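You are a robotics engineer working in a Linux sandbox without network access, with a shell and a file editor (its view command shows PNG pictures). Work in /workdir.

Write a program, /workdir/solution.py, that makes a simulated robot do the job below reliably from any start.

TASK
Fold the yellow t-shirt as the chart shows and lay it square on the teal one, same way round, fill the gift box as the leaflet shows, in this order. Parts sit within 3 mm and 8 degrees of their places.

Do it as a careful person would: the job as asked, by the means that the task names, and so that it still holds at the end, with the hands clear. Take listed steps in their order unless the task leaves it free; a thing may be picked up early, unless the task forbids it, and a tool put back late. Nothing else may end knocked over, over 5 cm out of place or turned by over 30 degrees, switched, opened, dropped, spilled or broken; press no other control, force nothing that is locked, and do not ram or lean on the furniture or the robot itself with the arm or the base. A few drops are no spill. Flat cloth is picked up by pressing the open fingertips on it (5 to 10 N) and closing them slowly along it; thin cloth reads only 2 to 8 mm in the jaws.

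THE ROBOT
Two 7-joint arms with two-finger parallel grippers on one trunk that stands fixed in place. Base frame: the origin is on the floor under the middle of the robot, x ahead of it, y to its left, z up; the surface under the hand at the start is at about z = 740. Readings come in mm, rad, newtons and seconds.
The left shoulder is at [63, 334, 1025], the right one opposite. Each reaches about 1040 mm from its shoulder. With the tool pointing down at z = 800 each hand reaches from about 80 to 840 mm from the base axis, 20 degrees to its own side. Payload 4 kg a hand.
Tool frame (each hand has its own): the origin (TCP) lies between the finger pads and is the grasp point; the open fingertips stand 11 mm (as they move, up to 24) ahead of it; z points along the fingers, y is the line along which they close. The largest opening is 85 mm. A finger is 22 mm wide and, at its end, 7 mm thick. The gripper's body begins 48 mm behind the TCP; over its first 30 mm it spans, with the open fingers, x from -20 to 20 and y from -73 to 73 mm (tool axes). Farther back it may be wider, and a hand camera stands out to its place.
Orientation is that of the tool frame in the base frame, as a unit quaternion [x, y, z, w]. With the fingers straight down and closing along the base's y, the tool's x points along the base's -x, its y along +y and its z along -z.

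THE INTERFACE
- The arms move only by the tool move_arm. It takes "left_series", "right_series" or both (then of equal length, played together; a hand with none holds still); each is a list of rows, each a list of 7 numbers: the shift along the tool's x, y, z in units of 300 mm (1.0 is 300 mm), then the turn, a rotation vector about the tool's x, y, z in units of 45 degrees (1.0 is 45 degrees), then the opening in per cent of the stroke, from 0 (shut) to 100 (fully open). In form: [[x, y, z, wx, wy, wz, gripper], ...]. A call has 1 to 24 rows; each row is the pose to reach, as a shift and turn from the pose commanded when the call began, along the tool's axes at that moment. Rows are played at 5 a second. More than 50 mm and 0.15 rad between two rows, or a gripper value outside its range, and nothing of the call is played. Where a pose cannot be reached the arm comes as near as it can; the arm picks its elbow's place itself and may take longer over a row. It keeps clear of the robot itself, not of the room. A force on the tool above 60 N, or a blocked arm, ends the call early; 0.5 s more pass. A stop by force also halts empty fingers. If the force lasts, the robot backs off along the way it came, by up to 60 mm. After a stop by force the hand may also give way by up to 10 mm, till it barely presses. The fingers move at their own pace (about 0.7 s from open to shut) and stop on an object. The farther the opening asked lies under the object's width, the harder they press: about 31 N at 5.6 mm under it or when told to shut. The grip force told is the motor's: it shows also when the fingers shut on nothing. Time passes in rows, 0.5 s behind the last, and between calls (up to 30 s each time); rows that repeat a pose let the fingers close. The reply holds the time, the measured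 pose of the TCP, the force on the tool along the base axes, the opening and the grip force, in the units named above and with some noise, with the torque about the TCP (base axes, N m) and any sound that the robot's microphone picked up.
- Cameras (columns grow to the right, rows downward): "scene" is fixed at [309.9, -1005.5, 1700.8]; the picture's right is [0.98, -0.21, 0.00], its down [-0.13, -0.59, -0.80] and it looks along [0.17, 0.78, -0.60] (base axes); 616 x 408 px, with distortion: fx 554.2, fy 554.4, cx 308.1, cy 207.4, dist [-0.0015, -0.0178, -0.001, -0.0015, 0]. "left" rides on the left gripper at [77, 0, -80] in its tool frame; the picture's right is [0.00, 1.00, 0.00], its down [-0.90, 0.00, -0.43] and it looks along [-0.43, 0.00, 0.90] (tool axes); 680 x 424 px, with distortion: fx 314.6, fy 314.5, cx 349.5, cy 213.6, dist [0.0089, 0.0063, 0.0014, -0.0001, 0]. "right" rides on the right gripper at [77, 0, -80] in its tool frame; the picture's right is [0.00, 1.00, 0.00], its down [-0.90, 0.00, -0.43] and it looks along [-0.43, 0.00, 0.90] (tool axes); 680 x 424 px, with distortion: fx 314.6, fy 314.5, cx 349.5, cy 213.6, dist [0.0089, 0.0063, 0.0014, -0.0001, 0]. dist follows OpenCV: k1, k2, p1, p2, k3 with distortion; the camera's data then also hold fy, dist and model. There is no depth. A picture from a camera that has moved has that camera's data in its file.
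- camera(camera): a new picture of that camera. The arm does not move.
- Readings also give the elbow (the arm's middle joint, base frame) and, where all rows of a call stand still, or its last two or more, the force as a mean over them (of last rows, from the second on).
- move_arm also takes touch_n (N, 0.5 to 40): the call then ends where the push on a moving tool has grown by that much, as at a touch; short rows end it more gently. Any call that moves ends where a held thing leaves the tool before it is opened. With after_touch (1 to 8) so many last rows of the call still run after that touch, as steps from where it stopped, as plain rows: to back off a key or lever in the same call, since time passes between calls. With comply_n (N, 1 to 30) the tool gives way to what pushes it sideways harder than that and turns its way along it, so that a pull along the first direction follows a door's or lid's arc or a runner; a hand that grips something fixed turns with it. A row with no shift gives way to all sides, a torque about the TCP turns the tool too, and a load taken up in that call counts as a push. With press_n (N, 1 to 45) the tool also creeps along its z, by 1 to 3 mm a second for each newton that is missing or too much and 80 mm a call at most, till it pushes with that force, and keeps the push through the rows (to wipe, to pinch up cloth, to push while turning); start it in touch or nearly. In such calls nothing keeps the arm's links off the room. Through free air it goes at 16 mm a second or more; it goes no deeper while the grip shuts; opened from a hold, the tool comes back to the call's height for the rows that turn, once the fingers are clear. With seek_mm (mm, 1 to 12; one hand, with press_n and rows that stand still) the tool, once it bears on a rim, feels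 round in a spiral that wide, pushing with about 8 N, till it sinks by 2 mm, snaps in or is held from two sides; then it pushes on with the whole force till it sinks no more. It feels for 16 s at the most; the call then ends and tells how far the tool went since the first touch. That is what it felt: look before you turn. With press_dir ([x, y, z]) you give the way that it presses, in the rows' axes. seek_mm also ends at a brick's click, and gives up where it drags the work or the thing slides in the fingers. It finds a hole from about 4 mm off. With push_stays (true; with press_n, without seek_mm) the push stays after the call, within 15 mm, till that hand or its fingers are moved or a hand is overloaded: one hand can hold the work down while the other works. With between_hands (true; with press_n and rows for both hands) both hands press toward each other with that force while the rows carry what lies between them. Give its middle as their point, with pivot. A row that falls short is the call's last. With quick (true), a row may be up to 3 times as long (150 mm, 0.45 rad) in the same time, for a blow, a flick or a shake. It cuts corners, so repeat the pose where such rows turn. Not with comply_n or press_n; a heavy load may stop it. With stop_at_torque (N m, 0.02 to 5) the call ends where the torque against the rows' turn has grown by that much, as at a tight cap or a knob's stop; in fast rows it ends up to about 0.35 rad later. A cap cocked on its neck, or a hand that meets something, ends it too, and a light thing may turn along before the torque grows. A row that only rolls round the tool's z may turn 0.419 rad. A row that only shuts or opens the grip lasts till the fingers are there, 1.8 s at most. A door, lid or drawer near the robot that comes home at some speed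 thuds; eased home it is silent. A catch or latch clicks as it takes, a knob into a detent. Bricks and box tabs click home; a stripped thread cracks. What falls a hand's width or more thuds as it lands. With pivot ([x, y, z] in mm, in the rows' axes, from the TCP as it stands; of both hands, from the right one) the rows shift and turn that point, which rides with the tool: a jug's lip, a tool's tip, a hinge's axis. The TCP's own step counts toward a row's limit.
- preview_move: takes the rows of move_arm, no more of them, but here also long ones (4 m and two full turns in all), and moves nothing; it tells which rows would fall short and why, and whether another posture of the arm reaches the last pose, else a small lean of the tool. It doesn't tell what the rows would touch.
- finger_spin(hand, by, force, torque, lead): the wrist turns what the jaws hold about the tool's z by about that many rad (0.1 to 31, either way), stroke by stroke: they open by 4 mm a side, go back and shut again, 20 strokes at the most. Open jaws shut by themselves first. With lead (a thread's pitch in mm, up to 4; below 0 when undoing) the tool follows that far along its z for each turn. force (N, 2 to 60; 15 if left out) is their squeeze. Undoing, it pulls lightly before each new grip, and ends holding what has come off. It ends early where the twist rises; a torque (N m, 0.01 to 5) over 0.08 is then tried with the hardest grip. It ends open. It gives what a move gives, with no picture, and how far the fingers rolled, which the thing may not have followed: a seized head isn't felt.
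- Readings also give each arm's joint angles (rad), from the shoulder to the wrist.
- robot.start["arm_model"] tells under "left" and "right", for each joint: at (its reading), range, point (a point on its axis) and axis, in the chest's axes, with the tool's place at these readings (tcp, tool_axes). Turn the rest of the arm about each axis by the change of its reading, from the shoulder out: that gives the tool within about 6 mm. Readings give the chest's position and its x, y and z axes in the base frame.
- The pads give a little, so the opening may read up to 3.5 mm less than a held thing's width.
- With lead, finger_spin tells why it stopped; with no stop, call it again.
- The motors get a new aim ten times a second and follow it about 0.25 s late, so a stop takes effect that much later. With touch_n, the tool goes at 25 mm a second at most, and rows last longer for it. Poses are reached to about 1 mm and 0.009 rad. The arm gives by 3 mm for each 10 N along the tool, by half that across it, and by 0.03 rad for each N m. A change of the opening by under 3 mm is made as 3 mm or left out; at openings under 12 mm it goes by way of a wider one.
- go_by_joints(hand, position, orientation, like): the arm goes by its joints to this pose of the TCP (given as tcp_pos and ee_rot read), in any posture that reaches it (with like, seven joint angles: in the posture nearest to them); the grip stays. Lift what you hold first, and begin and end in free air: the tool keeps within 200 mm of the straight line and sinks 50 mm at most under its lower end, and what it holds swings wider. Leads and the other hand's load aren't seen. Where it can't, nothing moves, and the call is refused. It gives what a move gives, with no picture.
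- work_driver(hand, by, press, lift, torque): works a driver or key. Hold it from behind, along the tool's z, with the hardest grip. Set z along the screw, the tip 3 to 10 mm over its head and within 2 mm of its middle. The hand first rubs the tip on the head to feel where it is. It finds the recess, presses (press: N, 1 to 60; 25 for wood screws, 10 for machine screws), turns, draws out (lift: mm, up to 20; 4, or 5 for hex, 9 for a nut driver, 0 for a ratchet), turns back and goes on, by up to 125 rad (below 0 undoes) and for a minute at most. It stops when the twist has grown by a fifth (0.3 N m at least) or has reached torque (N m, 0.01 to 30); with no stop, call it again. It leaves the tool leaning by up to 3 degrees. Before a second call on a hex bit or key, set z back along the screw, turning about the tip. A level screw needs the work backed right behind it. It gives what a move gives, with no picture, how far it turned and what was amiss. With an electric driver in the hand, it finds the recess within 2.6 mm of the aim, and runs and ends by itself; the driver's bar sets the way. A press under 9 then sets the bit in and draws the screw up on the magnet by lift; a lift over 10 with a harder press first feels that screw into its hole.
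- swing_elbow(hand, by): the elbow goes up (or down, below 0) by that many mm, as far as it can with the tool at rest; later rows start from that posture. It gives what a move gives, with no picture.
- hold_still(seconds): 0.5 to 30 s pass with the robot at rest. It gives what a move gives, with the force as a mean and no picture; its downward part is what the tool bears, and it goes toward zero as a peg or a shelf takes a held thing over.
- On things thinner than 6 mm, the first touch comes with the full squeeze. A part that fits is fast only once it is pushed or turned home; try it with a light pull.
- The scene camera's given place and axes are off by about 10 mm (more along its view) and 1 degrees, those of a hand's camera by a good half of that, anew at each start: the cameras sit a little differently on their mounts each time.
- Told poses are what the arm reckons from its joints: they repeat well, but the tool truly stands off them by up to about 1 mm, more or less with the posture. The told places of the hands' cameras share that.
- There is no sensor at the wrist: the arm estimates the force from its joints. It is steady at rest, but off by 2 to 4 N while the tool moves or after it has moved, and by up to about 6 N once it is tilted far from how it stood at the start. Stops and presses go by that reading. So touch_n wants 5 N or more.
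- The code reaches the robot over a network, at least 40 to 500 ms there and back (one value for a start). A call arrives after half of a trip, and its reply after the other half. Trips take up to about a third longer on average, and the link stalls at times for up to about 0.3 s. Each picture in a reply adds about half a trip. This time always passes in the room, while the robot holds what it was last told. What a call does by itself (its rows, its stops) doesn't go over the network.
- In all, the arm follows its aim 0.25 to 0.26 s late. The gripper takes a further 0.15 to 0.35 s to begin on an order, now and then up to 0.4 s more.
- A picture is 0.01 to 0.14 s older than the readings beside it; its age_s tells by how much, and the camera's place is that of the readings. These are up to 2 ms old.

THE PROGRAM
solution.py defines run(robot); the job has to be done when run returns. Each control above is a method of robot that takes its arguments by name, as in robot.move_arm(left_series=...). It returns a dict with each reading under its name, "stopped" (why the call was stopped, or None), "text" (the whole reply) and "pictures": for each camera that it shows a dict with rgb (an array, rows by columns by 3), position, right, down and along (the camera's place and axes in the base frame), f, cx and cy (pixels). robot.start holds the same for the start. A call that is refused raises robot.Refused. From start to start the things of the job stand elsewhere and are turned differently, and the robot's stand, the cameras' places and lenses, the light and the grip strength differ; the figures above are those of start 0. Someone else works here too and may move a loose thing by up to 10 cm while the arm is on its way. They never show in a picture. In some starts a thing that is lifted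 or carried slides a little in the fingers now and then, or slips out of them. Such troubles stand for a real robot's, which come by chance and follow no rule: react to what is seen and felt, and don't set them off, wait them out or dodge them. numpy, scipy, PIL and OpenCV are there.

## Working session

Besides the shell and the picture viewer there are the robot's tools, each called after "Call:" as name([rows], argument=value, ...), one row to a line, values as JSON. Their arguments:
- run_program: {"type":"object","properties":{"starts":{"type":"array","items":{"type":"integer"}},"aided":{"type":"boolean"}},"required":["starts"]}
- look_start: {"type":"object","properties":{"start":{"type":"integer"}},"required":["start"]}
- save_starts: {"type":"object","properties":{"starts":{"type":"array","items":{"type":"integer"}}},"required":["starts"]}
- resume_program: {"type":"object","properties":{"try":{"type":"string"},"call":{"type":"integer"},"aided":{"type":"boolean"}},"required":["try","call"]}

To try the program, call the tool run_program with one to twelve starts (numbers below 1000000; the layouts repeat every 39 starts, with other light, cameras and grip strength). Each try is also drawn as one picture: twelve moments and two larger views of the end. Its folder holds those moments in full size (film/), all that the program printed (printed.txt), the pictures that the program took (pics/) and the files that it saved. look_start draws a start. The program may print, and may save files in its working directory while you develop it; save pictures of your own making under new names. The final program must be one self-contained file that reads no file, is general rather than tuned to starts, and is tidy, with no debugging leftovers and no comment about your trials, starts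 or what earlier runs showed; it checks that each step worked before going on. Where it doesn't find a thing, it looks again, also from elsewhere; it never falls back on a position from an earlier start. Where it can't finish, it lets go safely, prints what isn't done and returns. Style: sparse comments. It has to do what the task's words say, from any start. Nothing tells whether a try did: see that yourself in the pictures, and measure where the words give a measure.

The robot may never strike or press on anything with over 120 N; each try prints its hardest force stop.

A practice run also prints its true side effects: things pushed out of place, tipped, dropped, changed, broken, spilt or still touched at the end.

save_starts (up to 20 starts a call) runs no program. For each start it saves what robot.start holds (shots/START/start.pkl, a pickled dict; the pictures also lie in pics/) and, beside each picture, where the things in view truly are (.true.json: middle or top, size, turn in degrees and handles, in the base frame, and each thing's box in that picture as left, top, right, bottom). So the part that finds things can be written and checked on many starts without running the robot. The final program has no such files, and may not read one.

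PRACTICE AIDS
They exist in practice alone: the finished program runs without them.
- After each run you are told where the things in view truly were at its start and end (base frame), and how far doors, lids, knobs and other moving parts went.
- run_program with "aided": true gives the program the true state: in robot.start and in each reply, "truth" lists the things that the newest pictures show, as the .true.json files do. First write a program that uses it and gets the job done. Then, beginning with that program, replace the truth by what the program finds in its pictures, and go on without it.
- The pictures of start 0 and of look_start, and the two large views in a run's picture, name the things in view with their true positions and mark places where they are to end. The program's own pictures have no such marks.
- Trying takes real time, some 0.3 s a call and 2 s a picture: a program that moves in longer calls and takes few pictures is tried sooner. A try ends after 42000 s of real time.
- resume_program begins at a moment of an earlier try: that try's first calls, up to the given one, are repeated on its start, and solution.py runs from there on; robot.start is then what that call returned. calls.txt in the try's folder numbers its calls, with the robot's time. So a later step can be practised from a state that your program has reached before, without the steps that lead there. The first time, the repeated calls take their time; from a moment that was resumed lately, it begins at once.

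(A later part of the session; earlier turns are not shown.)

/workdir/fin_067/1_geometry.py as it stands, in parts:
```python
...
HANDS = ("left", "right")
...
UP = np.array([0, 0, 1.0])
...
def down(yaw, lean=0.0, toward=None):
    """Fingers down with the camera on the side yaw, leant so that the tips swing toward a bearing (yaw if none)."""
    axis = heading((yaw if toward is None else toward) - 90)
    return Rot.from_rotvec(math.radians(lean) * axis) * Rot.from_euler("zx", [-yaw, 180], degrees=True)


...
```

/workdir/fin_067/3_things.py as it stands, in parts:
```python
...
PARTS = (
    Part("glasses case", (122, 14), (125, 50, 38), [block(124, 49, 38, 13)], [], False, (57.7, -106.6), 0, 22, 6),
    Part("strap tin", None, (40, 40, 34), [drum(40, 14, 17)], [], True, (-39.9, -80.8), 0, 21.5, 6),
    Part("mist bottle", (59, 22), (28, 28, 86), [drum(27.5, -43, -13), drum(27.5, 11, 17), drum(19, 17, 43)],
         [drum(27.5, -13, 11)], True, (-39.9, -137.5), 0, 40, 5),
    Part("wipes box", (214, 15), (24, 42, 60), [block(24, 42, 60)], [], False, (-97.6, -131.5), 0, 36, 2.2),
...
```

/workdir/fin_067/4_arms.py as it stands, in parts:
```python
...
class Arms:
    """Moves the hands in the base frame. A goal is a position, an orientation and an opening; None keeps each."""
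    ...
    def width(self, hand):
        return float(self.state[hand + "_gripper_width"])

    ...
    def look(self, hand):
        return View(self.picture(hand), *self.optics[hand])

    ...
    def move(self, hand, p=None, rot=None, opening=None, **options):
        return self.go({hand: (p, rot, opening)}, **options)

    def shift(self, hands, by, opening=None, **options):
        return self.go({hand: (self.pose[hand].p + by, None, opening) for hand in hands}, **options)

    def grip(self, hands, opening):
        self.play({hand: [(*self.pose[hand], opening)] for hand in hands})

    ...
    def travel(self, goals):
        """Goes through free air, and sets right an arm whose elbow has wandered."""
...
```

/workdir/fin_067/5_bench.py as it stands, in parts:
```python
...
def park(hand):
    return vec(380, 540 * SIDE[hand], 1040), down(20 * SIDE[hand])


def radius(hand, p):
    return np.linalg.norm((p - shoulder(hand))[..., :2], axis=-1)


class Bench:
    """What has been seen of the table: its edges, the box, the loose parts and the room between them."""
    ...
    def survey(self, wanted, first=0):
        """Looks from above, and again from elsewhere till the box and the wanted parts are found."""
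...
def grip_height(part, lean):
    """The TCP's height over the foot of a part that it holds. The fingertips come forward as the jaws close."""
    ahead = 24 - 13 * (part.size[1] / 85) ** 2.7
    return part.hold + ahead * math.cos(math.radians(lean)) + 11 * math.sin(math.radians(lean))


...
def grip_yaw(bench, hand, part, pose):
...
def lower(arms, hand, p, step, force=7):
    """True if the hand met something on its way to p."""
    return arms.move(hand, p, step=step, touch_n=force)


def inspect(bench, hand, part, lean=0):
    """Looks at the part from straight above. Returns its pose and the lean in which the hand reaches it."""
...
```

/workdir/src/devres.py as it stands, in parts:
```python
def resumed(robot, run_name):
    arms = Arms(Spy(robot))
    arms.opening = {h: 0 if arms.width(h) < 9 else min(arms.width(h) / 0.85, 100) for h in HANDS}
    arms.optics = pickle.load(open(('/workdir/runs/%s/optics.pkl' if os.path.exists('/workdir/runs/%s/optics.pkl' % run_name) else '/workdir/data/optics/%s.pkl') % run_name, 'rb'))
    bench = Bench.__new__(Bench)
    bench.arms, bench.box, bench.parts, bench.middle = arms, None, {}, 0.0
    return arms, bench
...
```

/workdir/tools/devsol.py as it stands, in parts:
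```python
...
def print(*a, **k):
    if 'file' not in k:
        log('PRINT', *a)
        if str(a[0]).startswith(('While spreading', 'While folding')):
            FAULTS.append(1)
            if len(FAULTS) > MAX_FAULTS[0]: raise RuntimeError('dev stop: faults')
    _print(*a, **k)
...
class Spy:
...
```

View /workdir/view/a.png

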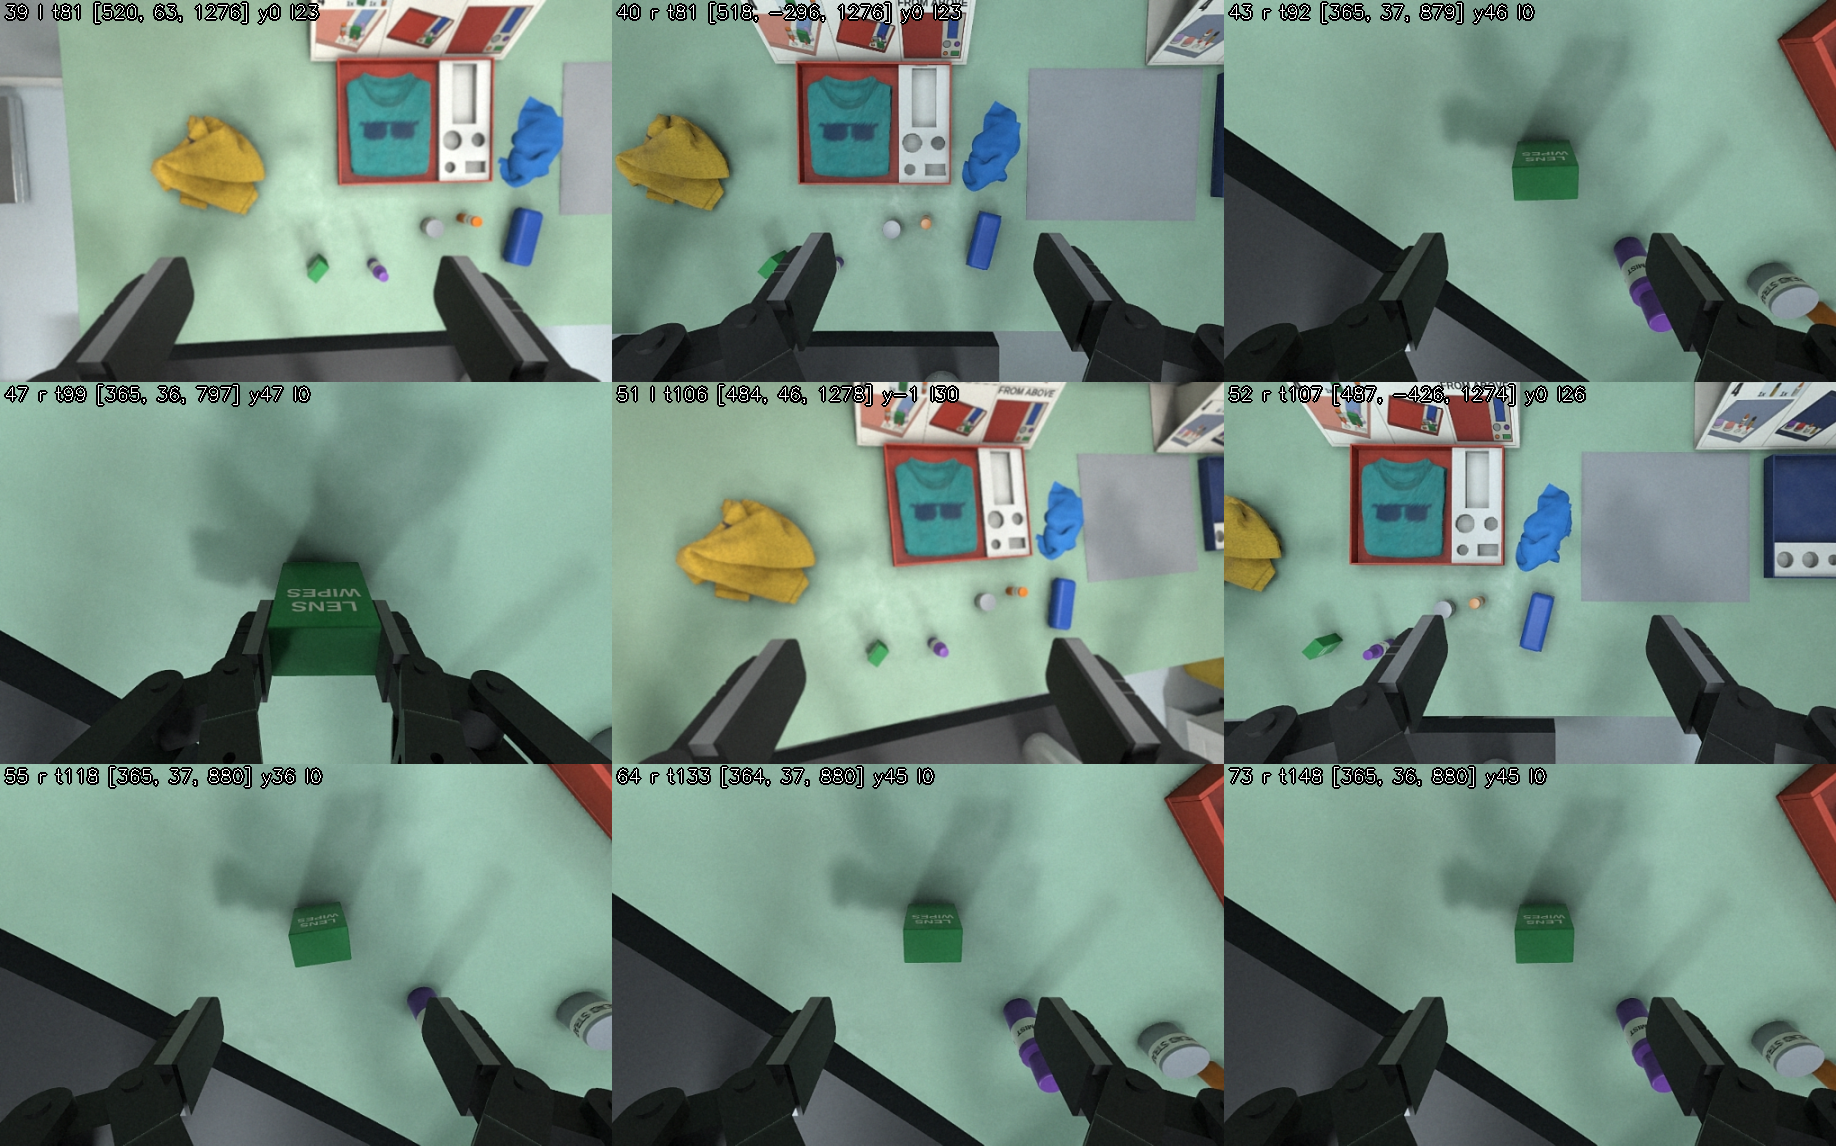

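```bash
cd /workdir; cat mk.sh src/devfull.py src/devres.py; ls -t src | head -5; cat $(ls -t src/d[0-9]*.py | head -1); cat fin/9_run.py; cat fin/8_fold.py
```

```text
#!/bin/bash
cd /workdir; cat $(ls fin/[0-9]*.py) src/devlog.py "$@" > solution.py; python3 -c "import solution"; python3 -m pyflakes solution.py 2>/dev/null


def corners():
    t = TRUTH.get('yellow t-shirt')
    return (np.array(t['own_corners'] + [t['neck']]).astype(int), t['top_z'], t['lies_open']) if t else (np.zeros((5, 3)),)
traced('crease', lambda r, *a: (r,))
traced('lowest_tip', lambda r, *a: (r, corners()[0][1:3]))
traced('choose', lambda r, *a: [(h, round(p.cost), round(posture(h, p.grip.p, p.grip.rot)[0]), round(math.degrees(np.linalg.norm(posture(h, p.grip.p, p.grip.rot)[1])))) for h, p in r.items()])
traced('overhang', lambda r, *a: (r,))
traced('seated', lambda r, *a: (r,))
_change = Outline.change
def _ch(self, view, p):
    r = _change(self, view, p); log('    change', r); return r
Outline.change = _ch
def profile(o):
    try:
        log('   sides', [[round(o.side(k, s)) for k in (1, -1)] for s in (-170, -100, -30, 100, 180) if s < o.end(1)], 'ends', o.edge[:, 0].min(), o.end(1), 'area', int(o.mask.sum()), o.origin, o.yaw, *corners())
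    except Fault: log('   sides ?')
def before(name):
    f = globals()[name]
    def wrapped(bench, o, *a):
        log('STEP', name, 'call', CALLS[0]); profile(o); return f(bench, o, *a)
    globals()[name] = wrapped
for _n in ('lay_by_hem', 'fold_side', 'fold_hem', 'turn_over'): before(_n)
_carry = carry
def carry(arms, goals, **o):
    _carry(arms, goals, **o)
    if 'turn_over' in __import__('sys')._getframe(2).f_code.co_name and o.get('wait'):
        arms.robot.camera(camera='scene'); log('   hang', *corners())
def final_looks(arms, c):
    arms.go({'left': gaze(vec(c[0] - 130, c[1] + 330, 1000), at(c, 770), -90) + (100,), 'right': gaze(vec(c[0] - 40, c[1], 1130), at(c, 770)) + (100,)})
    arms.look('left'); arms.look('right'); t = TRUTH.get('yellow t-shirt')
    if t: log('END', c, (np.array(t['corners']) - at(c, 765)).astype(int), t['top_z'], (corners()[0] - at(c, 765)).astype(int))
_tidy = tidy
def tidy(bench):
    r = _tidy(bench); final_looks(bench.arms, pile(bench).origin); return r
_clear = clear_table
def clear_table(bench):
    pickle.dump(bench.arms.optics, open('optics.pkl', 'wb')); _clear(bench)
    log('front', bench.front, 'end', bench.end, 'line', bench.line, 'box', bench.box.origin, bench.box.yaw)
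_run = run
def run(robot):
    _run(Spy(robot))


def resumed(robot, run_name):
    arms = Arms(Spy(robot))
    arms.opening = {h: 0 if arms.width(h) < 9 else min(arms.width(h) / 0.85, 100) for h in HANDS}
    arms.optics = pickle.load(open(('/workdir/runs/%s/optics.pkl' if os.path.exists('/workdir/runs/%s/optics.pkl' % run_name) else '/workdir/data/optics/%s.pkl') % run_name, 'rb'))
    bench = Bench.__new__(Bench)
    bench.arms, bench.box, bench.parts, bench.middle = arms, None, {}, 0.0
    return arms, bench
def restore(bench, run_name):
    import re
    m = re.findall(r'front (\S+) end (\S+) line (\S+) box \[(\S+), (\S+), 0.0\] (\S+)', open('/workdir/runs/%s/log.txt' % run_name).read())[0]
    bench.front, bench.end, bench.line, x, y, yaw = map(float, m); bench.box = Frame((x, y), yaw); bench.middle = y + 50
d65.py
d62.py
d58.py
d57.py
d56.py


_pat = pat; PATS = []
def pat(bench):
    PATS.append(1)
    if len(PATS) > 1: _pat(bench)
traced('packed', lambda r, *a: (collar_offset(r), *corners()))
def run(robot):
    MAX_TIME[0] = 9000
    arms, bench = resumed(robot, '064_start4021')
    bench.box = Frame((719, -130), 0)
    tidy(bench)


# The job

def find_shirt(bench):
    for y in (0, -250, 200):
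        try:
            shirt = overlook(bench, vec(bench.front + 310, bench.line + y, TABLE))
            return shirt if np.abs(shirt.edge).max() < Outline.SPAN - 5 else overlook(bench, shirt.middle)
        except Fault:
            continue
    raise Fault("the yellow shirt was not found")


def take_off_box(bench, shirt):
    """Brings a shirt that lies badly on the teal one back to the table."""
    arms, teal = bench.arms, pile(bench)
    shirt = Outline(shirt.view, teal.origin, teal.yaw, TEAL_TOP + 10)
    places = [p for s in range(-70, 71, 35) for t in (-50, 0, 50) if shirt.covers(vec(s, t)) for p in [shirt.point(s, t, TEAL_TOP + 4)]]
    p = min(places, key=lambda p: np.linalg.norm(p - shirt.middle))
    arms.travel({"left": park("left")})
    pinch(arms, shirt, choose(arms, {"right": [Plan(cost, Grip(p, rot, np.zeros(3)), []) for cost, rot in stances("right", [p], 90)]}), 70)
    arms.rise(1200)
    put_down(bench)


def next_hold(bench, shirt, toward):
    """A place on the outline and its inward bearing: a flat sleeve, else the tip toward a point, else the likeliest cuff."""
    gathered, flat = ([cuff for cuff in shirt.cuffs(*size) if bench.support(cuff[1]) == TABLE and bench.from_walls(cuff[1]) > 32]
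                      for size in CUFFS)
    if not gathered:
        raise Fault("the shirt does not lie on the table")
    misfit, middle, inward = min(flat, key=lambda cuff: cuff[0])
    if misfit < 0.3:  # hung by this corner of the cuff, the shirt tends to come down on its face
        return middle + 27 * heading(inward + (-90 if shirt.shows_print() else 90)), inward
    return min(gathered, key=lambda cuff: cuff[0] if toward is None else np.linalg.norm(cuff[1] - toward))[1:]


def spread(bench):
    """Works the shirt till it lies flat and face down with its hem on the far side. Returns its outline."""
    arms, steps, faults, last, tip = bench.arms, 0, 0, None, None
    for _ in range(16):
        try:
            shirt, toward, tip = find_shirt(bench), tip, None
            body = shirt.body()
            free = body and not cramped(bench, body)
            flat = free and last is lay_by_hem and body.flat(136500 if steps < 5 else 128000)
            if flat and not body.shows_print():
                return body
            if body and steps < 8:
                steps += 1
                step = flip if flat else lay_by_hem if free and last not in (lay_by_hem, flip) else lay_by_sleeves
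                tip, last = step(bench, body), step
            elif shirt.covers(shirt.local(pile(bench).point(*np.mgrid[-70:71:35, -50:51:50], 0))).sum() > 2:
                take_off_box(bench, shirt)
            else:
                steps, last = 0, None
                shirt = shirt if np.ptp(shirt.edge, axis=0).max() > 330 else overlook(bench, shirt.middle, 1080)
                hang_up(arms, shirt, *next_hold(bench, shirt, toward))
                catch_tip(arms)
                tip = lay_by_tips(bench)
        except Fault as fault:
            faults += 1
            print("While spreading the shirt:", fault)
            put_down(bench)
            if faults == 5:
                break
    raise Fault("the shirt could not be spread out")


def persist(bench, step):
    """Does a step, and again if its grip was missed."""
    for _ in range(2):
        try:
            return step()
        except Missed as fault:
            print("While folding the shirt:", fault)
            put_down(bench)
    return step()


def fold_shirt(bench):
    body = spread(bench)

    def seen(s, z, level, *bounds):
        """The outline from over s, if its left edge, its right edge and its length lie within their bounds."""
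        shirt = Outline(overlook(bench, body.point(s, 0, 0), z).view, body.origin, body.yaw, TABLE + level)
        measures = shirt.edge[:, 1].max(), -shirt.edge[:, 1].min(), np.ptp(shirt.edge[:, 0])
        if cramped(bench, shirt) or not all(low < measure < high for measure, (low, high) in zip(measures, bounds)):
            raise Fault("the shirt does not lie as it should")
        return shirt

    out, tucked, whole, halved = (170, 300), (50, 135), (390, 490), (185, 280)
    persist(bench, lambda: fold_side(bench, seen(0, 1370, 4, out, out, whole), 1))
    persist(bench, lambda: fold_side(bench, seen(0, 1370, 8, tucked, out, whole), -1))
    persist(bench, lambda: fold_hem(bench, seen(0, 1370, 8, tucked, tucked, whole)))
    persist(bench, lambda: turn_over(bench, seen(-110, 1150, 14, tucked, tucked, halved), pile(bench)))


def pack_shirt(bench):
    for _ in range(3):
        try:
            clear_table(bench)
            fold_shirt(bench)
            shirt = tidy(bench)
            if overhang(shirt) > 25 or abs(collar_offset(shirt)) > 30:
                raise Fault("the shirt does not lie square on the teal one")
            return
        except Fault as fault:
            print("While folding the shirt:", fault)
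            put_down(bench)
    raise Fault("the shirt could not be folded")


def run(robot):
    arms, remaining, undone = Arms(robot), list(PARTS), ["the shirt is not folded neatly on the teal one"]
    try:
        bench = Bench(arms)
        pack_shirt(bench)
        undone.clear()
        fill_box(bench, remaining)
    except (Fault, robot.Refused) as fault:
        print("Stopped:", fault)
    try:
        arms.unload()
        arms.travel({hand: park(hand) for hand in HANDS})
    except (Fault, robot.Refused) as fault:
        print("While drawing back:", fault)
    undone += ["the %s is not in its pocket" % part.name for part in remaining]
    print("Not done: " + "; ".join(undone) if undone else "Done.")


# Folding

TEAL_SIZE = (229, 189)


def arc(grip, end, rot, n, rise):
    """Poses along the arc that turns the gripped edge over, flattened by rise so that the crease stays down."""
    start, turn = grip.p + grip.slide, (rot * grip.rot.inv()).as_rotvec()
    way, height = at(end - start, 0), end[2] - start[2]
    size = (way @ way + height ** 2) / (2 * np.linalg.norm(way))
    poses = []
    for f in np.arange(1, n + 1) / n:
        angle = f * (math.pi - math.asin(height / size))
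        z = max(size * math.sin(angle) * (1 - (1 - rise) * math.sin(math.pi * f)), 6)
        poses.append(tips(start + unit(way) * size * (1 - math.cos(angle)) + z * UP, Rot.from_rotvec(f * turn) * grip.rot))
    return poses


def crease(view, shirt, k, low, high):
    """How far out from the middle the crease on one side lies, or None where it is hidden."""
    s, t = np.mgrid[low:high:2, 40:160]
    grid = shirt.point(s, k * t, TABLE + 10)
    yellow, bare = (view.sample(image, grid) > 0.5 for image in (view.colour(*YELLOW), view.table()))
    edges = [t[0, last] for row, beyond in zip(yellow, bare) if row.any()
             for last in [np.flatnonzero(row)[-1]] if beyond[last + 3:last + 9].sum() > 3]
    return float(np.median(edges)) if len(edges) > 5 else None


def peel(grip, way, rot, lead):
    """Poses that roll the gripped edge over, keeping low, in step with another edge that has lead millimetres to go."""
    start, turn, length = grip.p + grip.slide, (rot * grip.rot.inv()).as_rotvec(), np.linalg.norm(way)
    poses = []
    for f in np.arange(1, 15) / 14:
        gone = max(length - (1 - f) * max(lead, length), 0)
        z = min(6 + 7 * math.sqrt(gone), 36, 26 + (length - gone) / 3)
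        poses.append(tips(start + unit(way) * gone + z * UP, Rot.from_rotvec(f * turn) * grip.rot))
    return poses


def fold_side(bench, shirt, k):
    arms, inward, hem = bench.arms, -k * shirt.left, shirt.end(1)
    aims = {"left": (77, hem - 60, hem - 8), "right": (93, -160, -60)}
    lead = 2 * (np.abs(shirt.border(1, k, -150, -60)[1]).max() - 50 - aims["right"][0])

    def plan(hand, cost, rot):
        grip = side_grip(shirt, k, hand, rot)
        slack = 20 if hand == "left" else 68 - 30 * (closing_line(rot, inward) @ inward) ** 2
        last = down(posture(hand, grip.p, rot)[0], 38, shirt.yaw + 90) if hand == "right" and k < 0 else rot
        way = max(2 * (abs(shirt.local(grip.p + grip.slide)[1]) - aims[hand][0]) - slack, 40)
        return Plan(cost, grip, peel(grip, way * inward, last, lead))

    ends = {hand: side_grip(shirt, k, hand, down(shirt.yaw)).p for hand in HANDS}
    plans = choose(arms, {hand: [plan(hand, *stance) for stance in stances(hand, [p, p + 160 * inward + 40 * UP], shirt.yaw + 90)]
                          for hand, p in ends.items()})
    pinch(arms, shirt, plans, force=0)
    follow(arms, plans)
    for _ in range(3):
        seen = {hand: crease(arms.look(hand), shirt, k, *aims[hand][1:]) for hand in HANDS}
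        errors = {hand: t - aims[hand][0] for hand, t in seen.items() if t and t > aims[hand][0] + 2}
        if not errors:
            break
        carry(arms, {hand: (arms.pose[hand].p + inward * min(1.8 * error, 50),) for hand, error in errors.items()}, step=15, wait=1)
    leave(arms, HANDS, 40 * inward - 8 * UP, 30)


def fold_hem(bench, shirt):
    arms, back, middle = bench.arms, -shirt.along, shirt.edge[:, 0].min() + 222

    def plan(hand, cost, rot):
        grip = corner_grip(shirt, SIDE[hand], rot, TABLE + 0.5)
        s, t = shirt.local(grip.p + grip.slide)
        flap = s - middle - 18 - 20 * (closing_line(rot, back) @ shirt.left) ** 2
        end = shirt.point(middle - flap, t + 2 * SIDE[hand], TABLE + 50)
        return Plan(cost, grip, arc(grip, end, splayed(hand, down(posture(hand, grip.p, rot)[0]), 12), 16, 0.75))

    plans = choose(arms, {hand: [plan(hand, *stance) for stance in stances(hand, [corner_grip(shirt, k, down(0)).p], shirt.yaw + 15 * k)]
                          for hand, k in SIDE.items()})
    pinch(arms, shirt, plans, force=0)
    follow(arms, plans)
    leave(arms, HANDS, 45 * back - 6 * UP)


def pile(bench):
    """The frame of the teal shirt, with s toward its collar."""
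    return Frame(bench.box.point(-3, 55, 0), bench.box.yaw)


def turn_over(bench, packet, teal):
    """Lifts the packet by its fold, and lays it face up on the teal shirt from the far edge toward the robot."""
    arms, length = bench.arms, packet.end(1) - packet.edge[:, 0].min()
    for splay in range(14, 33, 3):
        grips = {hand: corner_grip(packet, k, splayed(hand, down(packet.yaw + 90), splay), TABLE + 8) for hand, k in SIDE.items()}
        if all(reaches(hand, *tips(grip.p + 45 * UP, grip.rot)) for hand, grip in grips.items()):
            break
    pinch(arms, packet, choose(arms, {hand: [Plan(0, grip, [])] for hand, grip in grips.items()}), 46)
    left, right = (fingertips(arms, hand) for hand in HANDS)
    middle, held = (left + right) / 2, dict(arms.pose)
    slant = np.clip(wrap(bearing(left - right) - 90 - packet.yaw), -9, 9)  # a slanted fold makes the packet hang askew
    lane = Frame(teal.point(-83, 0, 0), teal.yaw - 0.8 * slant)

    def bring(p, yaw, **options):
        for pitch in range(0, 80, 2):
            turn = pitched(turned(yaw - packet.yaw), pitch)
            goals = {hand: (p + turn.apply(held[hand].p - middle), turn * held[hand].rot) for hand in HANDS}
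            if all(reaches(hand, *goal) for hand, goal in goals.items()):
                break
        carry(arms, goals, **options)

    bring(middle + 130 * UP - 50 * packet.along, packet.yaw, step=35)
    bring(at(middle, TABLE + 330) - 90 * packet.along, packet.yaw, step=35)
    bring(lane.point(73, 0, TEAL_TOP + length + 70), lane.yaw)
    bring(lane.point(213, 0, TEAL_TOP + length - 5), lane.yaw, wait=3)
    for f in (0.5, 0):
        bring(lane.point(213 * f, 0, TEAL_TOP + 30 + (length - 35) * f), lane.yaw, step=25)
    leave(arms, HANDS, 6 * UP - 45 * teal.along)


def reach_over(arms, p, yaw, opening):
    """Brings the right fingertips over p, as upright as they reach. Returns the orientation."""
    rot = down(yaw, next((lean for lean in range(0, 60, 3) if reaches("right", *tips(p + 90 * UP, down(yaw, lean)))), 60))
    arms.move("right", *tips(p + 90 * UP, rot), opening)
    return rot


def pat(bench):
    """Pats the folded shirt flat, from its collar toward the robot."""
    arms, teal = bench.arms, pile(bench)
    spots = [teal.point(s, t, TEAL_TOP) for s in (50, 10, -30, -80) for t in (40, -40)]
    arms.travel({"left": park("left")})
    rot = reach_over(arms, spots[0], outward("right", teal.origin) / 2, 45)
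    for p in spots:
        arms.move("right", *tips(p + 55 * UP, rot))
        arms.play({"right": [(*tips(p + z * UP, rot), 45) for z in (30, 12, 12, 35, 55)]})


def packed(bench):
    """The folded shirt's outline in the frame of the teal one."""
    teal = pile(bench)
    bench.arms.travel({"right": (*gaze(teal.point(-60, 0, 1130), teal.point(0, 0, TEAL_TOP)), 100)})
    return Outline(bench.arms.look("right"), teal.origin, teal.yaw, TEAL_TOP + 15)


def collar_offset(shirt):
    """How far left of the middle the collar lies, told by the place and the slant of the print below it."""
    if not shirt.shows_print():
        raise Fault("the shirt does not lie face up")
    s, t = shirt.print_spots().T
    return float(t.mean() - 85 * np.polyfit(t, s, 1)[0])


def straighten(arms, shirt):
    """Draws the collar end toward the middle under the open fingertips. False if it lies there already."""
    middle = (shirt.side(1, 55) + shirt.side(-1, 55)) / 2
    error = np.clip((collar_offset(shirt) + middle) / 2, -25, 25)
    if abs(error) < 12:
        return False
    p = shirt.point(45, middle, TEAL_TOP + 9)
    rot = reach_over(arms, p, shirt.yaw, 60)
    arms.move("right", *tips(p, rot), step=20)
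    arms.shift(["right"], -(error + 4 * np.sign(error)) * shirt.left, step=6, wait=1)
    arms.shift(["right"], 60 * UP, step=20)
    return True


def tuck(arms, shirt, k):
    """Pushes in a layer that sticks out between the corners of one side. False if there is none."""
    corners = np.array([shirt.edge[np.argmax(shirt.edge @ (end, k))] for end in (-1, 1)])
    s, t = shirt.border(1, k, *corners[:, 0])
    out = k * t - np.maximum(k * np.interp(s, *corners.T) + 8, TEAL_SIZE[1] / 2 - 2)
    if out.max() < 10:
        return False
    stretch = s[out > out.max() / 2]
    spots = shirt.point(np.arange(stretch.max() - 5, stretch.min() - 6, -24), t[out.argmax()] + 17 * k, (RIM if k > 0 else FOAM) + 2)
    rot = reach_over(arms, spots[0], shirt.yaw, 0)
    for p in spots:
        arms.move("right", *tips(p + 40 * UP, rot))
        arms.move("right", *tips(p, rot), step=20)
        arms.shift(["right"], -k * (out.max() + 18) * shirt.left, step=8, wait=1)
        arms.shift(["right"], 8 * k * shirt.left + 40 * UP)
    return True


def tidy(bench):
    """Pats the folded shirt, straightens it and tucks in its sides. Returns its outline."""
    pat(bench)
    shirt, strokes = packed(bench), 0
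    while strokes < 3 and straighten(bench.arms, shirt):
        shirt, strokes = packed(bench), strokes + 1
    if strokes:
        pat(bench)
        shirt = packed(bench)
    tucked = [tuck(bench.arms, shirt, k) for k in (1, -1)]
    return packed(bench) if any(tucked) else shirt


def overhang(shirt):
    """By how much the folded shirt's edges or size miss those of the teal one, at the worst."""
    edges = np.array([shirt.edge.max(0), -shirt.edge.min(0)]) - np.divide(TEAL_SIZE, 2)
    return float(max(np.abs(edges).max(), np.abs(edges.sum(0)).max()))
```

```bash
cd /workdir; cat src/devlog.py; ls runs/*/log.txt | wc -l; grep -l -i "wipes" runs/*/log.txt | head -50; grep -l "wipes\|squeeze" src/d[0-9]*.py
```

```text
# ---- development logging ----
import time, pickle, os
T0 = time.time()
SAVED = []
def log(*a):
    with open('log.txt', 'a') as f:
        print(*[np.round(x, 1).tolist() if isinstance(x, np.ndarray) else round(float(x), 2) if isinstance(x, (float, np.floating)) else x for x in a], file=f)
_print = print
def print(*a, **k):
    if 'file' not in k:
        log('PRINT', *a)
        if str(a[0]).startswith(('While spreading', 'While folding')):
            FAULTS.append(1)
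            if len(FAULTS) > MAX_FAULTS[0]: raise RuntimeError('dev stop: faults')
    _print(*a, **k)
FAULTS = []; MAX_FAULTS = [2]; MAX_TIME = [4000]
def caller():
    import sys
    f = sys._getframe(2); out = []
    while f and len(out) < 2:
        if f.f_code.co_name not in ('go', 'move', 'shift', 'grip', 'look', 'wrapped', '<listcomp>', '<dictcomp>', 'play', 'picture'): out.append('%s:%d' % (f.f_code.co_name, f.f_lineno))
        f = f.f_back
    return '<'.join(out)
LAST = {}; CALLS = [0]; TRUTH = {}
class Spy:
    def __init__(self, robot):
        self.robot, self.start, self.Refused = robot, robot.start, robot.Refused
        for t in robot.start.get('truth', []): TRUTH[t['name']] = t
    def __getattr__(self, name):
        def wrapped(**k):
            if time.time() - T0 > MAX_TIME[0]: raise RuntimeError('dev stop: time')
            try:
                r = getattr(self.robot, name)(**k)
            except self.Refused as e:
                log('REFUSED', name, caller(), str(e)[:200]); raise
            CALLS[0] += 1
            LAST.update({x: r[x] for x in r if x.startswith(('left_', 'right_', 'time_s'))})
            for t in r.get('truth', []): TRUTH[t['name']] = t
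            if name == 'preview_move':
                log(CALLS[0], 'preview', r['text'][:160].replace('\n', ' ')); return r
            s = '%d t%.0f r%.0f %s %s' % (CALLS[0], LAST.get('time_s', 0), time.time() - T0, name[:4], caller())
            if name == 'camera':
                p = dict(r['pictures'][k['camera']]); p['rgb'] = cv2.imencode('.png', p['rgb'])[1]
                os.makedirs('cap', exist_ok=True)
                pickle.dump((k['camera'], caller(), p, r.get('truth'), dict(LAST)), open('cap/%03d.pkl' % CALLS[0], 'wb'))
                log(s, k['camera']); return r
            for h in HANDS:
                if h + '_series' in k or k.get('hand') == h:
                    s += ' | %s %s F%s w%.1f g%.0f' % (h[0], np.round(r[h + '_tcp_pos'], 1).tolist(), np.round(r[h + '_contact_force']).astype(int).tolist(), r[h + '_gripper_width'], r[h + '_grasp_force'])
                    s += ' e%.0f' % r[h + '_elbow'][2]
                    if r[h + '_elbow'][2] < 1000: s += ' !!LOW'
            extra = [l for l in r['text'].split('\n') if l and not l.startswith(('left_', 'right_', 'time_s', 'chest', 'left joints', 'right joints'))]
            if r['stopped'] or 'out of reach' in r['text'] or 'seek_mm' in k or 'sound' in r['text']: s += ' !! %s' % ' / '.join(extra)[:400]
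            log(s)
            return r
        return wrapped
def traced(name, show):
    f = globals()[name]
    def wrapped(*a, **k):
        r = f(*a, **k); log('   ', name, *show(r, *a)); return r
    globals()[name] = wrapped
def _true(part):
    t = [t for n, t in TRUTH.items() if part.name in n]
    return np.array(t[0]['centre']) if t else np.zeros(3)
traced('find_part', lambda r, v, part, *a: (part.name, r[0] and r[0].p, 'err', r[0] and r[0].p - _true(part), r[0] and standing(r[0]), r[1]))
traced('fit_box', lambda r, *a: (r[0].origin, r[0].yaw, r[1]))
traced('find_box', lambda r, *a: (r.origin, r.yaw) if r else (None,))
traced('mount_error', lambda r, *a: (np.degrees(r[:3]), r[3:]))
118
runs/020_start1/log.txt
runs/021_start12/log.txt
runs/021_start15/log.txt
runs/021_start2/log.txt
runs/021_start23/log.txt
runs/021_start3/log.txt
runs/021_start4/log.txt
runs/021_start5/log.txt
runs/021_start6/log.txt
runs/022_start15/log.txt
runs/022_start7/log.txt
runs/022_start8/log.txt
runs/022_start9/log.txt
runs/023_start15/log.txt
runs/023_start16/log.txt
runs/023_start3/log.txt
runs/023_start5/log.txt
runs/024_start12/log.txt
runs/024_start15/log.txt
runs/024_start3/log.txt
runs/024_start5/log.txt
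runs/026_start12/log.txt
runs/026_start15/log.txt
runs/026_start3/log.txt
runs/026_start5/log.txt
runs/027_start12/log.txt
runs/027_start15/log.txt
runs/027_start3/log.txt
runs/027_start5/log.txt
runs/029_start0/log.txt
runs/029_start12/log.txt
runs/029_start23/log.txt
runs/029_start29/log.txt
runs/030_start0/log.txt
runs/030_start12/log.txt
runs/030_start23/log.txt
runs/030_start29/log.txt
runs/033_start29/log.txt
runs/033_start41/log.txt
runs/033_start46/log.txt
runs/033_start48/log.txt
runs/033_start62/log.txt
runs/033_start74/log.txt
runs/034_start44/log.txt
runs/034_start54/log.txt
runs/034_start61/log.txt
runs/034_start63/log.txt
runs/034_start67/log.txt
runs/034_start68/log.txt
runs/035_start68/log.txt
src/d23.py
```

```bash
cd /workdir; grep -h -E "clamp|grasp" runs/*/log.txt | grep -oE "w(39|40|41|42)\.[0-9] g[0-9]+" | awk '{print $2}' | sort -t g -k2 -n | uniq -c | tr '\n' ';'; echo; grep -E "move clamp" runs/*/log.txt | grep -E "w(3[6-9]|40|41|42)\.[0-9] g" | sed -E 's/runs\/([^\/]*)\/log.txt:([0-9]+) .* (w[0-9.]+ g[0-9]+).*/\1 \3/' | awk '{a[$1]=a[$1]" "$2"/"$3} END{for(k in a) print k,a[k]}' | sort | tail -50
cat > src/d68.py <<'E'


def run(robot):
    arms, bench = resumed(robot, '067_start4043')
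    part = PARTS[3]
    def st(tag): print(tag, arms.width('right'), arms.state['right_grasp_force'], arms.state['right_contact_force'], [l for l in arms.state['text'].split('\n') if not l.startswith(('left_', 'right_', 'chest'))])
    st('begin')
    arms.grip(['right'], (42 - 2.2) / 0.85); st('2.2')
    arms.look('right'); print(TRUTH.get([n for n in TRUTH if 'wipes' in n][0]))
    for _ in range(3):
        arms.state = arms.robot.hold_still(seconds=0.5); st('still')
E
./mk.sh src/devfull.py src/devres.py src/d68.py
```

```text
      3 g0;     29 g2;     41 g3;     37 g4;     42 g5;     83 g6;     35 g7;     20 g8;     27 g9;      7 g10;      1 g14;      6 g16;     17 g17;     25 g18;     18 g19;     44 g20;     21 g21;     10 g22;      6 g23;      8 g24;      2 g25;      7 g26;
034_start44  w41.6/g8 w39.6/g19 w39.6/g20 w41.6/g8
034_start54  w41.5/g5 w39.1/g20 w41.5/g5
034_start61  w41.6/g4 w41.6/g10 w39.6/g20 w41.6/g4 w41.6/g9
034_start63  w41.7/g6 w39.6/g17 w41.7/g6
034_start67  w42.0/g9 w39.5/g21 w39.5/g21 w41.6/g9
034_start68  w41.7/g4 w41.7/g8
037_start68  w38.1/g26 w39.6/g22 w39.3/g22 w41.7/g8
038_start44  w41.6/g8 w39.2/g19
038_start54  w41.5/g5 w41.5/g6
042_start112  w39.8/g18 w41.7/g8
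042_start79  w41.6/g3 w41.6/g7 w39.6/g19 w41.6/g3 w41.6/g6
042_start81  w42.1/g3 w41.6/g6 w39.5/g17 w41.6/g3 w41.6/g7
042_start88  w41.7/g4 w41.7/g9 w39.6/g18 w41.7/g5 w42.0/g5
042_start91  w41.8/g7 w39.6/g16 w39.6/g17 w41.8/g6
042_start94  w39.7/g20 w41.6/g7
048_start1020  w41.6/g4 w41.6/g7 w39.6/g20 w41.6/g6 w41.6/g5 w41.6/g5 w41.2/g10 w41.6/g6
048_start1022  w39.2/g21 w41.7/g3 w41.7/g6 w39.2/g21 w41.7/g4 w41.7/g6
048_start1031  w42.2/g4 w41.4/g8 w39.2/g18 w38.9/g14 w38.1/g12 w38.9/g16
048_start1035  w41.6/g4 w41.6/g6 w39.7/g19 w41.6/g4 w41.6/g6
048_start29  w41.9/g2 w41.6/g6 w39.7/g20 w39.0/g20 w41.9/g3 w41.6/g5
048_start62  w41.4/g7 w39.5/g20
049_start1020  w42.0/g5 w41.6/g10 w39.2/g20 w39.2/g20 w39.2/g20 w41.6/g5 w41.6/g4 w41.6/g7 w41.6/g5 w41.6/g4 w41.6/g6 w41.6/g6 w41.6/g4 w41.6/g6
049_start1022  w39.2/g22 w42.0/g4 w41.7/g6 w39.2/g21 w39.2/g21 w42.0/g2 w41.7/g6 w41.7/g3 w41.7/g6
049_start1031  w41.4/g3 w41.4/g8 w39.2/g18 w39.2/g17 w39.2/g18 w42.2/g4 w41.4/g7 w41.4/g4 w41.4/g8 w41.4/g4 w41.4/g8
049_start1035  w41.6/g4 w41.6/g6 w39.7/g19 w39.7/g19 w39.7/g19 w41.6/g4 w41.6/g7 w41.6/g5 w41.6/g6 w41.6/g5 w41.6/g7
049_start29  w41.9/g2 w41.6/g6 w39.7/g20 w39.7/g20 w39.7/g20 w39.7/g20 w41.9/g3 w41.6/g6 w41.9/g3 w41.6/g6
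049_start46  w39.5/g24 w41.6/g9 w39.5/g22 w39.5/g25 w39.5/g23 w39.5/g22 w41.6/g9 w41.6/g9
049_start62  w41.4/g7 w39.5/g20 w39.5/g21 w39.5/g20 w39.5/g20 w39.5/g20 w41.4/g7 w41.4/g5
049_start88  w41.7/g4 w41.7/g9 w39.6/g18 w39.6/g18 w41.7/g4 w41.7/g9 w41.7/g4 w41.7/g9 w41.7/g6 w41.7/g4 w41.7/g9 w41.7/g5 w41.7/g6 w42.0/g4 w41.7/g9
052_start1020  w42.0/g4 w41.6/g7 w41.6/g5 w41.6/g8
052_start1035  w41.6/g5 w41.6/g7 w41.6/g4 w41.6/g6
052_start23  w41.6/g6 w39.7/g24 w41.6/g6 w41.6/g9
```

Call:
resume_program(try="067_start4043", call=45, aided=true)

```text
start 4043: the program ran to its end; ended at 104 s after 5 calls; force stops 0; side effects: gb wipes broken; picture: runs/068_start4043/film.png
truly, at the start (base frame, mm): yellow t-shirt middle [593.0, 250.0, 761.0], its own corners (two of the hem, then the upper outer ends) [[558.0, 247.0, 750.0], [584.0, 253.0, 741.0], [615.0, 198.0, 741.0], [518.0, 312.0, 741.0]], the middle of its top edge [631.0, 297.0, 743.0], 23% lying open; small glasses case middle [474.0, 4.0, 759.0], turned 9.0 degrees; strap tin middle [441.0, -217.0, 757.0], turned 93.0 degrees; lens mist bottle middle [359.0, -90.0, 783.0], turned 38.0 degrees; sun stick middle [458.0, -292.0, 771.0], turned -107.0 degrees; wipes box middle [365.0, 37.0, 770.0], turned 138.0 degrees; gift box middle [670.0, -180.0, 754.0], turned -90.0 degrees; folded teal t-shirt middle [667.0, -125.0, 754.0], turned -90.0 degrees; blue cloth middle [616.0, -442.0, 762.0], its own corners [[629.0, -495.0, 740.0], [728.0, -447.0, 740.0], [671.0, -496.0, 771.0], [580.0, -375.0, 740.0]], 20% lying open; gift box leaflet middle [901.0, -170.0, 873.0], turned -90.0 degrees
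truly, at the end (base frame, mm): yellow t-shirt middle [593.0, 250.0, 761.0], its own corners (two of the hem, then the upper outer ends) [[558.0, 247.0, 750.0], [584.0, 253.0, 741.0], [615.0, 198.0, 741.0], [518.0, 312.0, 741.0]], the middle of its top edge [631.0, 297.0, 743.0], 23% lying open; small glasses case middle [415.0, -420.0, 759.0], turned -104.0 degrees; strap tin middle [441.0, -217.0, 757.0], turned 93.0 degrees; lens mist bottle middle [359.0, -90.0, 783.0], turned 38.0 degrees; sun stick middle [458.0, -292.0, 771.0], turned -107.0 degrees; wipes box middle [365.0, 36.0, 770.0], turned 138.0 degrees; folded teal t-shirt middle [667.0, -125.0, 754.0], turned -90.0 degrees; gift box middle [670.0, -180.0, 754.0], turned -90.0 degrees
begin 66.0 0.0 [0.4, -2.6, 0.3] ['time_s: 97.6', "right joints allow a turn about the tool's z of: [3.84, -4.014]"]
2.2 41.2 16.3 [0.3, -2.5, 0.6] ['time_s: 99.1', "right joints allow a turn about the tool's z of: [3.84, -4.014]"]
{'name': 'wipes box', 'centre': [365.0, 36.0, 770.0], 'size': [42.0, 24.0, 60.0], 'yaw': 138.0, 'tilt': 0, 'foot_top_z': [740.0, 800.0]}
still 39.6 0.0 [0.4, -1.9, 0.5] ['time_s: 101.2', 'heard: crack']
still 39.6 0.1 [0.4, -1.8, 0.5] ['time_s: 102.6']
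still 39.6 0.1 [0.4, -1.8, 0.5] ['time_s: 104.1']
```

```bash
cd /workdir; cat > src/d68.py <<'E'


def run(robot):
    arms, bench = resumed(robot, '067_start4043')
    def st(tag): print(tag, arms.width('right'), arms.state['right_grasp_force'], [l for l in arms.state['text'].split('\n') if l.startswith('heard')])
    for s in (0.2, 0.6, 0.9, 1.2, 1.5, 1.8, 2.2):
        arms.grip(['right'], 46 / 0.85); st('open')
        arms.grip(['right'], (42 - s) / 0.85); st(s)
        arms.state = arms.robot.hold_still(seconds=1); st('  still')
    arms.grip(['right'], 80); arms.shift(['right'], 70 * UP); arms.grip(['right'], 0); st('shut')
E
./mk.sh src/devfull.py src/devres.py src/d68.py
```

```text
(no output)
```

Call:
resume_program(try="067_start4043", call=45, aided=true)

```text
start 4043: the program ran to its end; ended at 137 s after 24 calls; force stops 0; side effects: gb wipes broken; picture: runs/069_start4043/film.png
truly, at the start (base frame, mm): yellow t-shirt middle [593.0, 250.0, 761.0], its own corners (two of the hem, then the upper outer ends) [[558.0, 247.0, 750.0], [584.0, 253.0, 741.0], [615.0, 198.0, 741.0], [518.0, 312.0, 741.0]], the middle of its top edge [631.0, 297.0, 743.0], 23% lying open; small glasses case middle [474.0, 4.0, 759.0], turned 9.0 degrees; strap tin middle [441.0, -217.0, 757.0], turned 93.0 degrees; lens mist bottle middle [359.0, -90.0, 783.0], turned 38.0 degrees; sun stick middle [458.0, -292.0, 771.0], turned -107.0 degrees; wipes box middle [365.0, 37.0, 770.0], turned 138.0 degrees; gift box middle [670.0, -180.0, 754.0], turned -90.0 degrees; folded teal t-shirt middle [667.0, -125.0, 754.0], turned -90.0 degrees; blue cloth middle [616.0, -442.0, 762.0], its own corners [[629.0, -495.0, 740.0], [728.0, -447.0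, 740.0], [671.0, -496.0, 771.0], [580.0, -375.0, 740.0]], 20% lying open; gift box leaflet middle [901.0, -170.0, 873.0], turned -90.0 degrees
truly, at the end (base frame, mm): yellow t-shirt middle [593.0, 250.0, 761.0], its own corners (two of the hem, then the upper outer ends) [[558.0, 247.0, 750.0], [584.0, 253.0, 741.0], [615.0, 198.0, 741.0], [518.0, 312.0, 741.0]], the middle of its top edge [631.0, 297.0, 743.0], 23% lying open; small glasses case middle [415.0, -420.0, 759.0], turned -104.0 degrees; strap tin middle [441.0, -217.0, 757.0], turned 93.0 degrees; lens mist bottle middle [359.0, -90.0, 783.0], turned 38.0 degrees; sun stick middle [458.0, -292.0, 771.0], turned -107.0 degrees; wipes box middle [365.0, 37.0, 770.0], turned 138.0 degrees; folded teal t-shirt middle [667.0, -125.0, 754.0], turned -90.0 degrees; gift box middle [670.0, -180.0, 754.0], turned -90.0 degrees
open 46.0 0.1 []
0.2 42.0 0.1 []
  still 42.0 0.1 []
open 46.0 0.1 []
0.6 42.0 2.1 []
  still 42.0 2.2 []
open 46.4 0.0 []
0.9 42.0 0.5 []
  still 42.0 0.8 []
open 45.6 0.0 []
1.2 41.6 3.6 []
  still 41.6 2.8 []
open 46.4 0.1 []
1.5 41.6 4.1 []
  still 41.6 3.6 []
open 46.4 0.1 []
1.8 40.4 32.1 []
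  still 40.0 0.1 ['heard: crack']
open 46.0 0.1 []
2.2 40.0 0.0 []
  still 40.0 0.1 []
shut 0.0 23.3 []
```

```bash
cd /workdir; cat > src/d68.py <<'E'


def run(robot):
    arms, bench = resumed(robot, '067_start4043')
    def st(tag): print(tag, arms.state['time_s'], arms.width('right'), arms.state['right_grasp_force'], [l for l in arms.state['text'].split('\n') if l.startswith('heard')])
    arms.grip(['right'], 47 / 0.85)
    for s in (1.5, 1.5, 1.8, 1.8, 2.2, 2.2, 2.6, 3.2, 4):
        arms.grip(['right'], max(42 - s + 3.2, 42.3) / 0.85); st('open')
        arms.grip(['right'], (42 - s) / 0.85); st(s)
        arms.state = arms.robot.hold_still(seconds=2); st('  still')
        if arms.state['right_grasp_force'] < 0.5: break
E
./mk.sh src/devfull.py src/devres.py src/d68.py
```

```text
(no output)
```

Call:
resume_program(try="067_start4043", call=45, aided=true)

```text
start 4043: the program ran to its end; ended at 106 s after 4 calls; force stops 0; side effects: gb wipes broken; picture: runs/070_start4043/film.png
truly, at the start (base frame, mm): yellow t-shirt middle [593.0, 250.0, 761.0], its own corners (two of the hem, then the upper outer ends) [[558.0, 247.0, 750.0], [584.0, 253.0, 741.0], [615.0, 198.0, 741.0], [518.0, 312.0, 741.0]], the middle of its top edge [631.0, 297.0, 743.0], 23% lying open; small glasses case middle [474.0, 4.0, 759.0], turned 9.0 degrees; strap tin middle [441.0, -217.0, 757.0], turned 93.0 degrees; lens mist bottle middle [359.0, -90.0, 783.0], turned 38.0 degrees; sun stick middle [458.0, -292.0, 771.0], turned -107.0 degrees; wipes box middle [365.0, 37.0, 770.0], turned 138.0 degrees; gift box middle [670.0, -180.0, 754.0], turned -90.0 degrees; folded teal t-shirt middle [667.0, -125.0, 754.0], turned -90.0 degrees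; blue cloth middle [616.0, -442.0, 762.0], its own corners [[629.0, -495.0, 740.0], [728.0, -447.0, 740.0], [671.0, -496.0, 771.0], [580.0, -375.0, 740.0]], 20% lying open; gift box leaflet middle [901.0, -170.0, 873.0], turned -90.0 degrees
truly, at the end (base frame, mm): yellow t-shirt middle [593.0, 250.0, 761.0], its own corners (two of the hem, then the upper outer ends) [[558.0, 247.0, 750.0], [584.0, 253.0, 741.0], [615.0, 198.0, 741.0], [518.0, 312.0, 741.0]], the middle of its top edge [631.0, 297.0, 743.0], 23% lying open; small glasses case middle [415.0, -420.0, 759.0], turned -104.0 degrees; strap tin middle [441.0, -217.0, 757.0], turned 93.0 degrees; lens mist bottle middle [359.0, -90.0, 783.0], turned 38.0 degrees; sun stick middle [458.0, -292.0, 771.0], turned -107.0 degrees; wipes box middle [365.0, 36.0, 770.0], turned 138.0 degrees; folded teal t-shirt middle [667.0, -125.0, 754.0], turned -90.0 degrees; gift box middle [670.0, -180.0, 754.0], turned -90.0 degrees
open 100.7 43.9 0.1 []
1.5 102.4 38.0 29.5 ['heard: crack']
  still 105.3 39.6 0.1 []
```

```bash
cd /workdir; grep -h -oE "w(40\.[5-9]|41\.[0-9]) g[0-9]+" runs/0[2-6]*/log.txt | awk '{print $2}' | sort -t g -k2 -n | uniq -c | tr '\n' ';'; echo; ls -l --time-style=full-iso runs/05[2-9]*/log.txt runs/06*/log.txt | awk '{print $6,$7,$9}' | tail -8; grep -l "w41\.[0-9] g" runs/*/log.txt | tail -3
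cat > src/d71.py <<'E'


def run(robot):
    arms = Arms(Spy(robot)); bench = Bench(arms); part = PARTS[3]
    bench.survey([part])
    hand = "right" if radius("right", bench.parts[part.name].p) < 680 else "left"
    arms.travel({other: park(other) for other in HANDS if other != hand})
    pose, lean = inspect(bench, hand, part)
    p = pose.p + UP * (grip_height(part, lean) - 30)
    arms.move(hand, p + UP * 46, down(grip_yaw(bench, hand, part, pose), lean), 56 / 0.85); lower(arms, hand, p, 5)
    def st(): return '%.1f/%.1f%s' % (arms.width(hand), arms.state[hand + '_grasp_force'], ' CRACK' * ('crack' in arms.state['text']))
    for s in (0.6, 0.9, 1.2, 1.5, 2.2, 3.2):
        arms.grip([hand], 46 / 0.85)
        arms.grip([hand], (42 - s) / 0.85); a = st()
        arms.state = arms.robot.hold_still(seconds=0.5); print(s, a, st())
    raise RuntimeError('dev stop')
E
./mk.sh src/d71.py
```

```text
     66 g0;     30 g2;     58 g3;     58 g4;    132 g5;    271 g6;    126 g7;     76 g8;     77 g9;     26 g10;      1 g11;      1 g14;      5 g16;
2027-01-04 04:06:54.174602808 runs/057_start1040/log.txt
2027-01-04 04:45:11.997748730 runs/058_start1040/log.txt
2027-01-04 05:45:07.209131348 runs/059_start1040/log.txt
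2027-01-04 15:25:06.120131552 runs/063_start3032/log.txt
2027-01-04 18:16:07.728375559 runs/065_start4021/log.txt
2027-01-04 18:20:56.052317603 runs/066_start4021/log.txt
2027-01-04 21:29:20.150472787 runs/068_start4043/log.txt
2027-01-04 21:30:57.008376825 runs/069_start4043/log.txt
runs/063_start3032/log.txt
runs/068_start4043/log.txt
runs/069_start4043/log.txt
```

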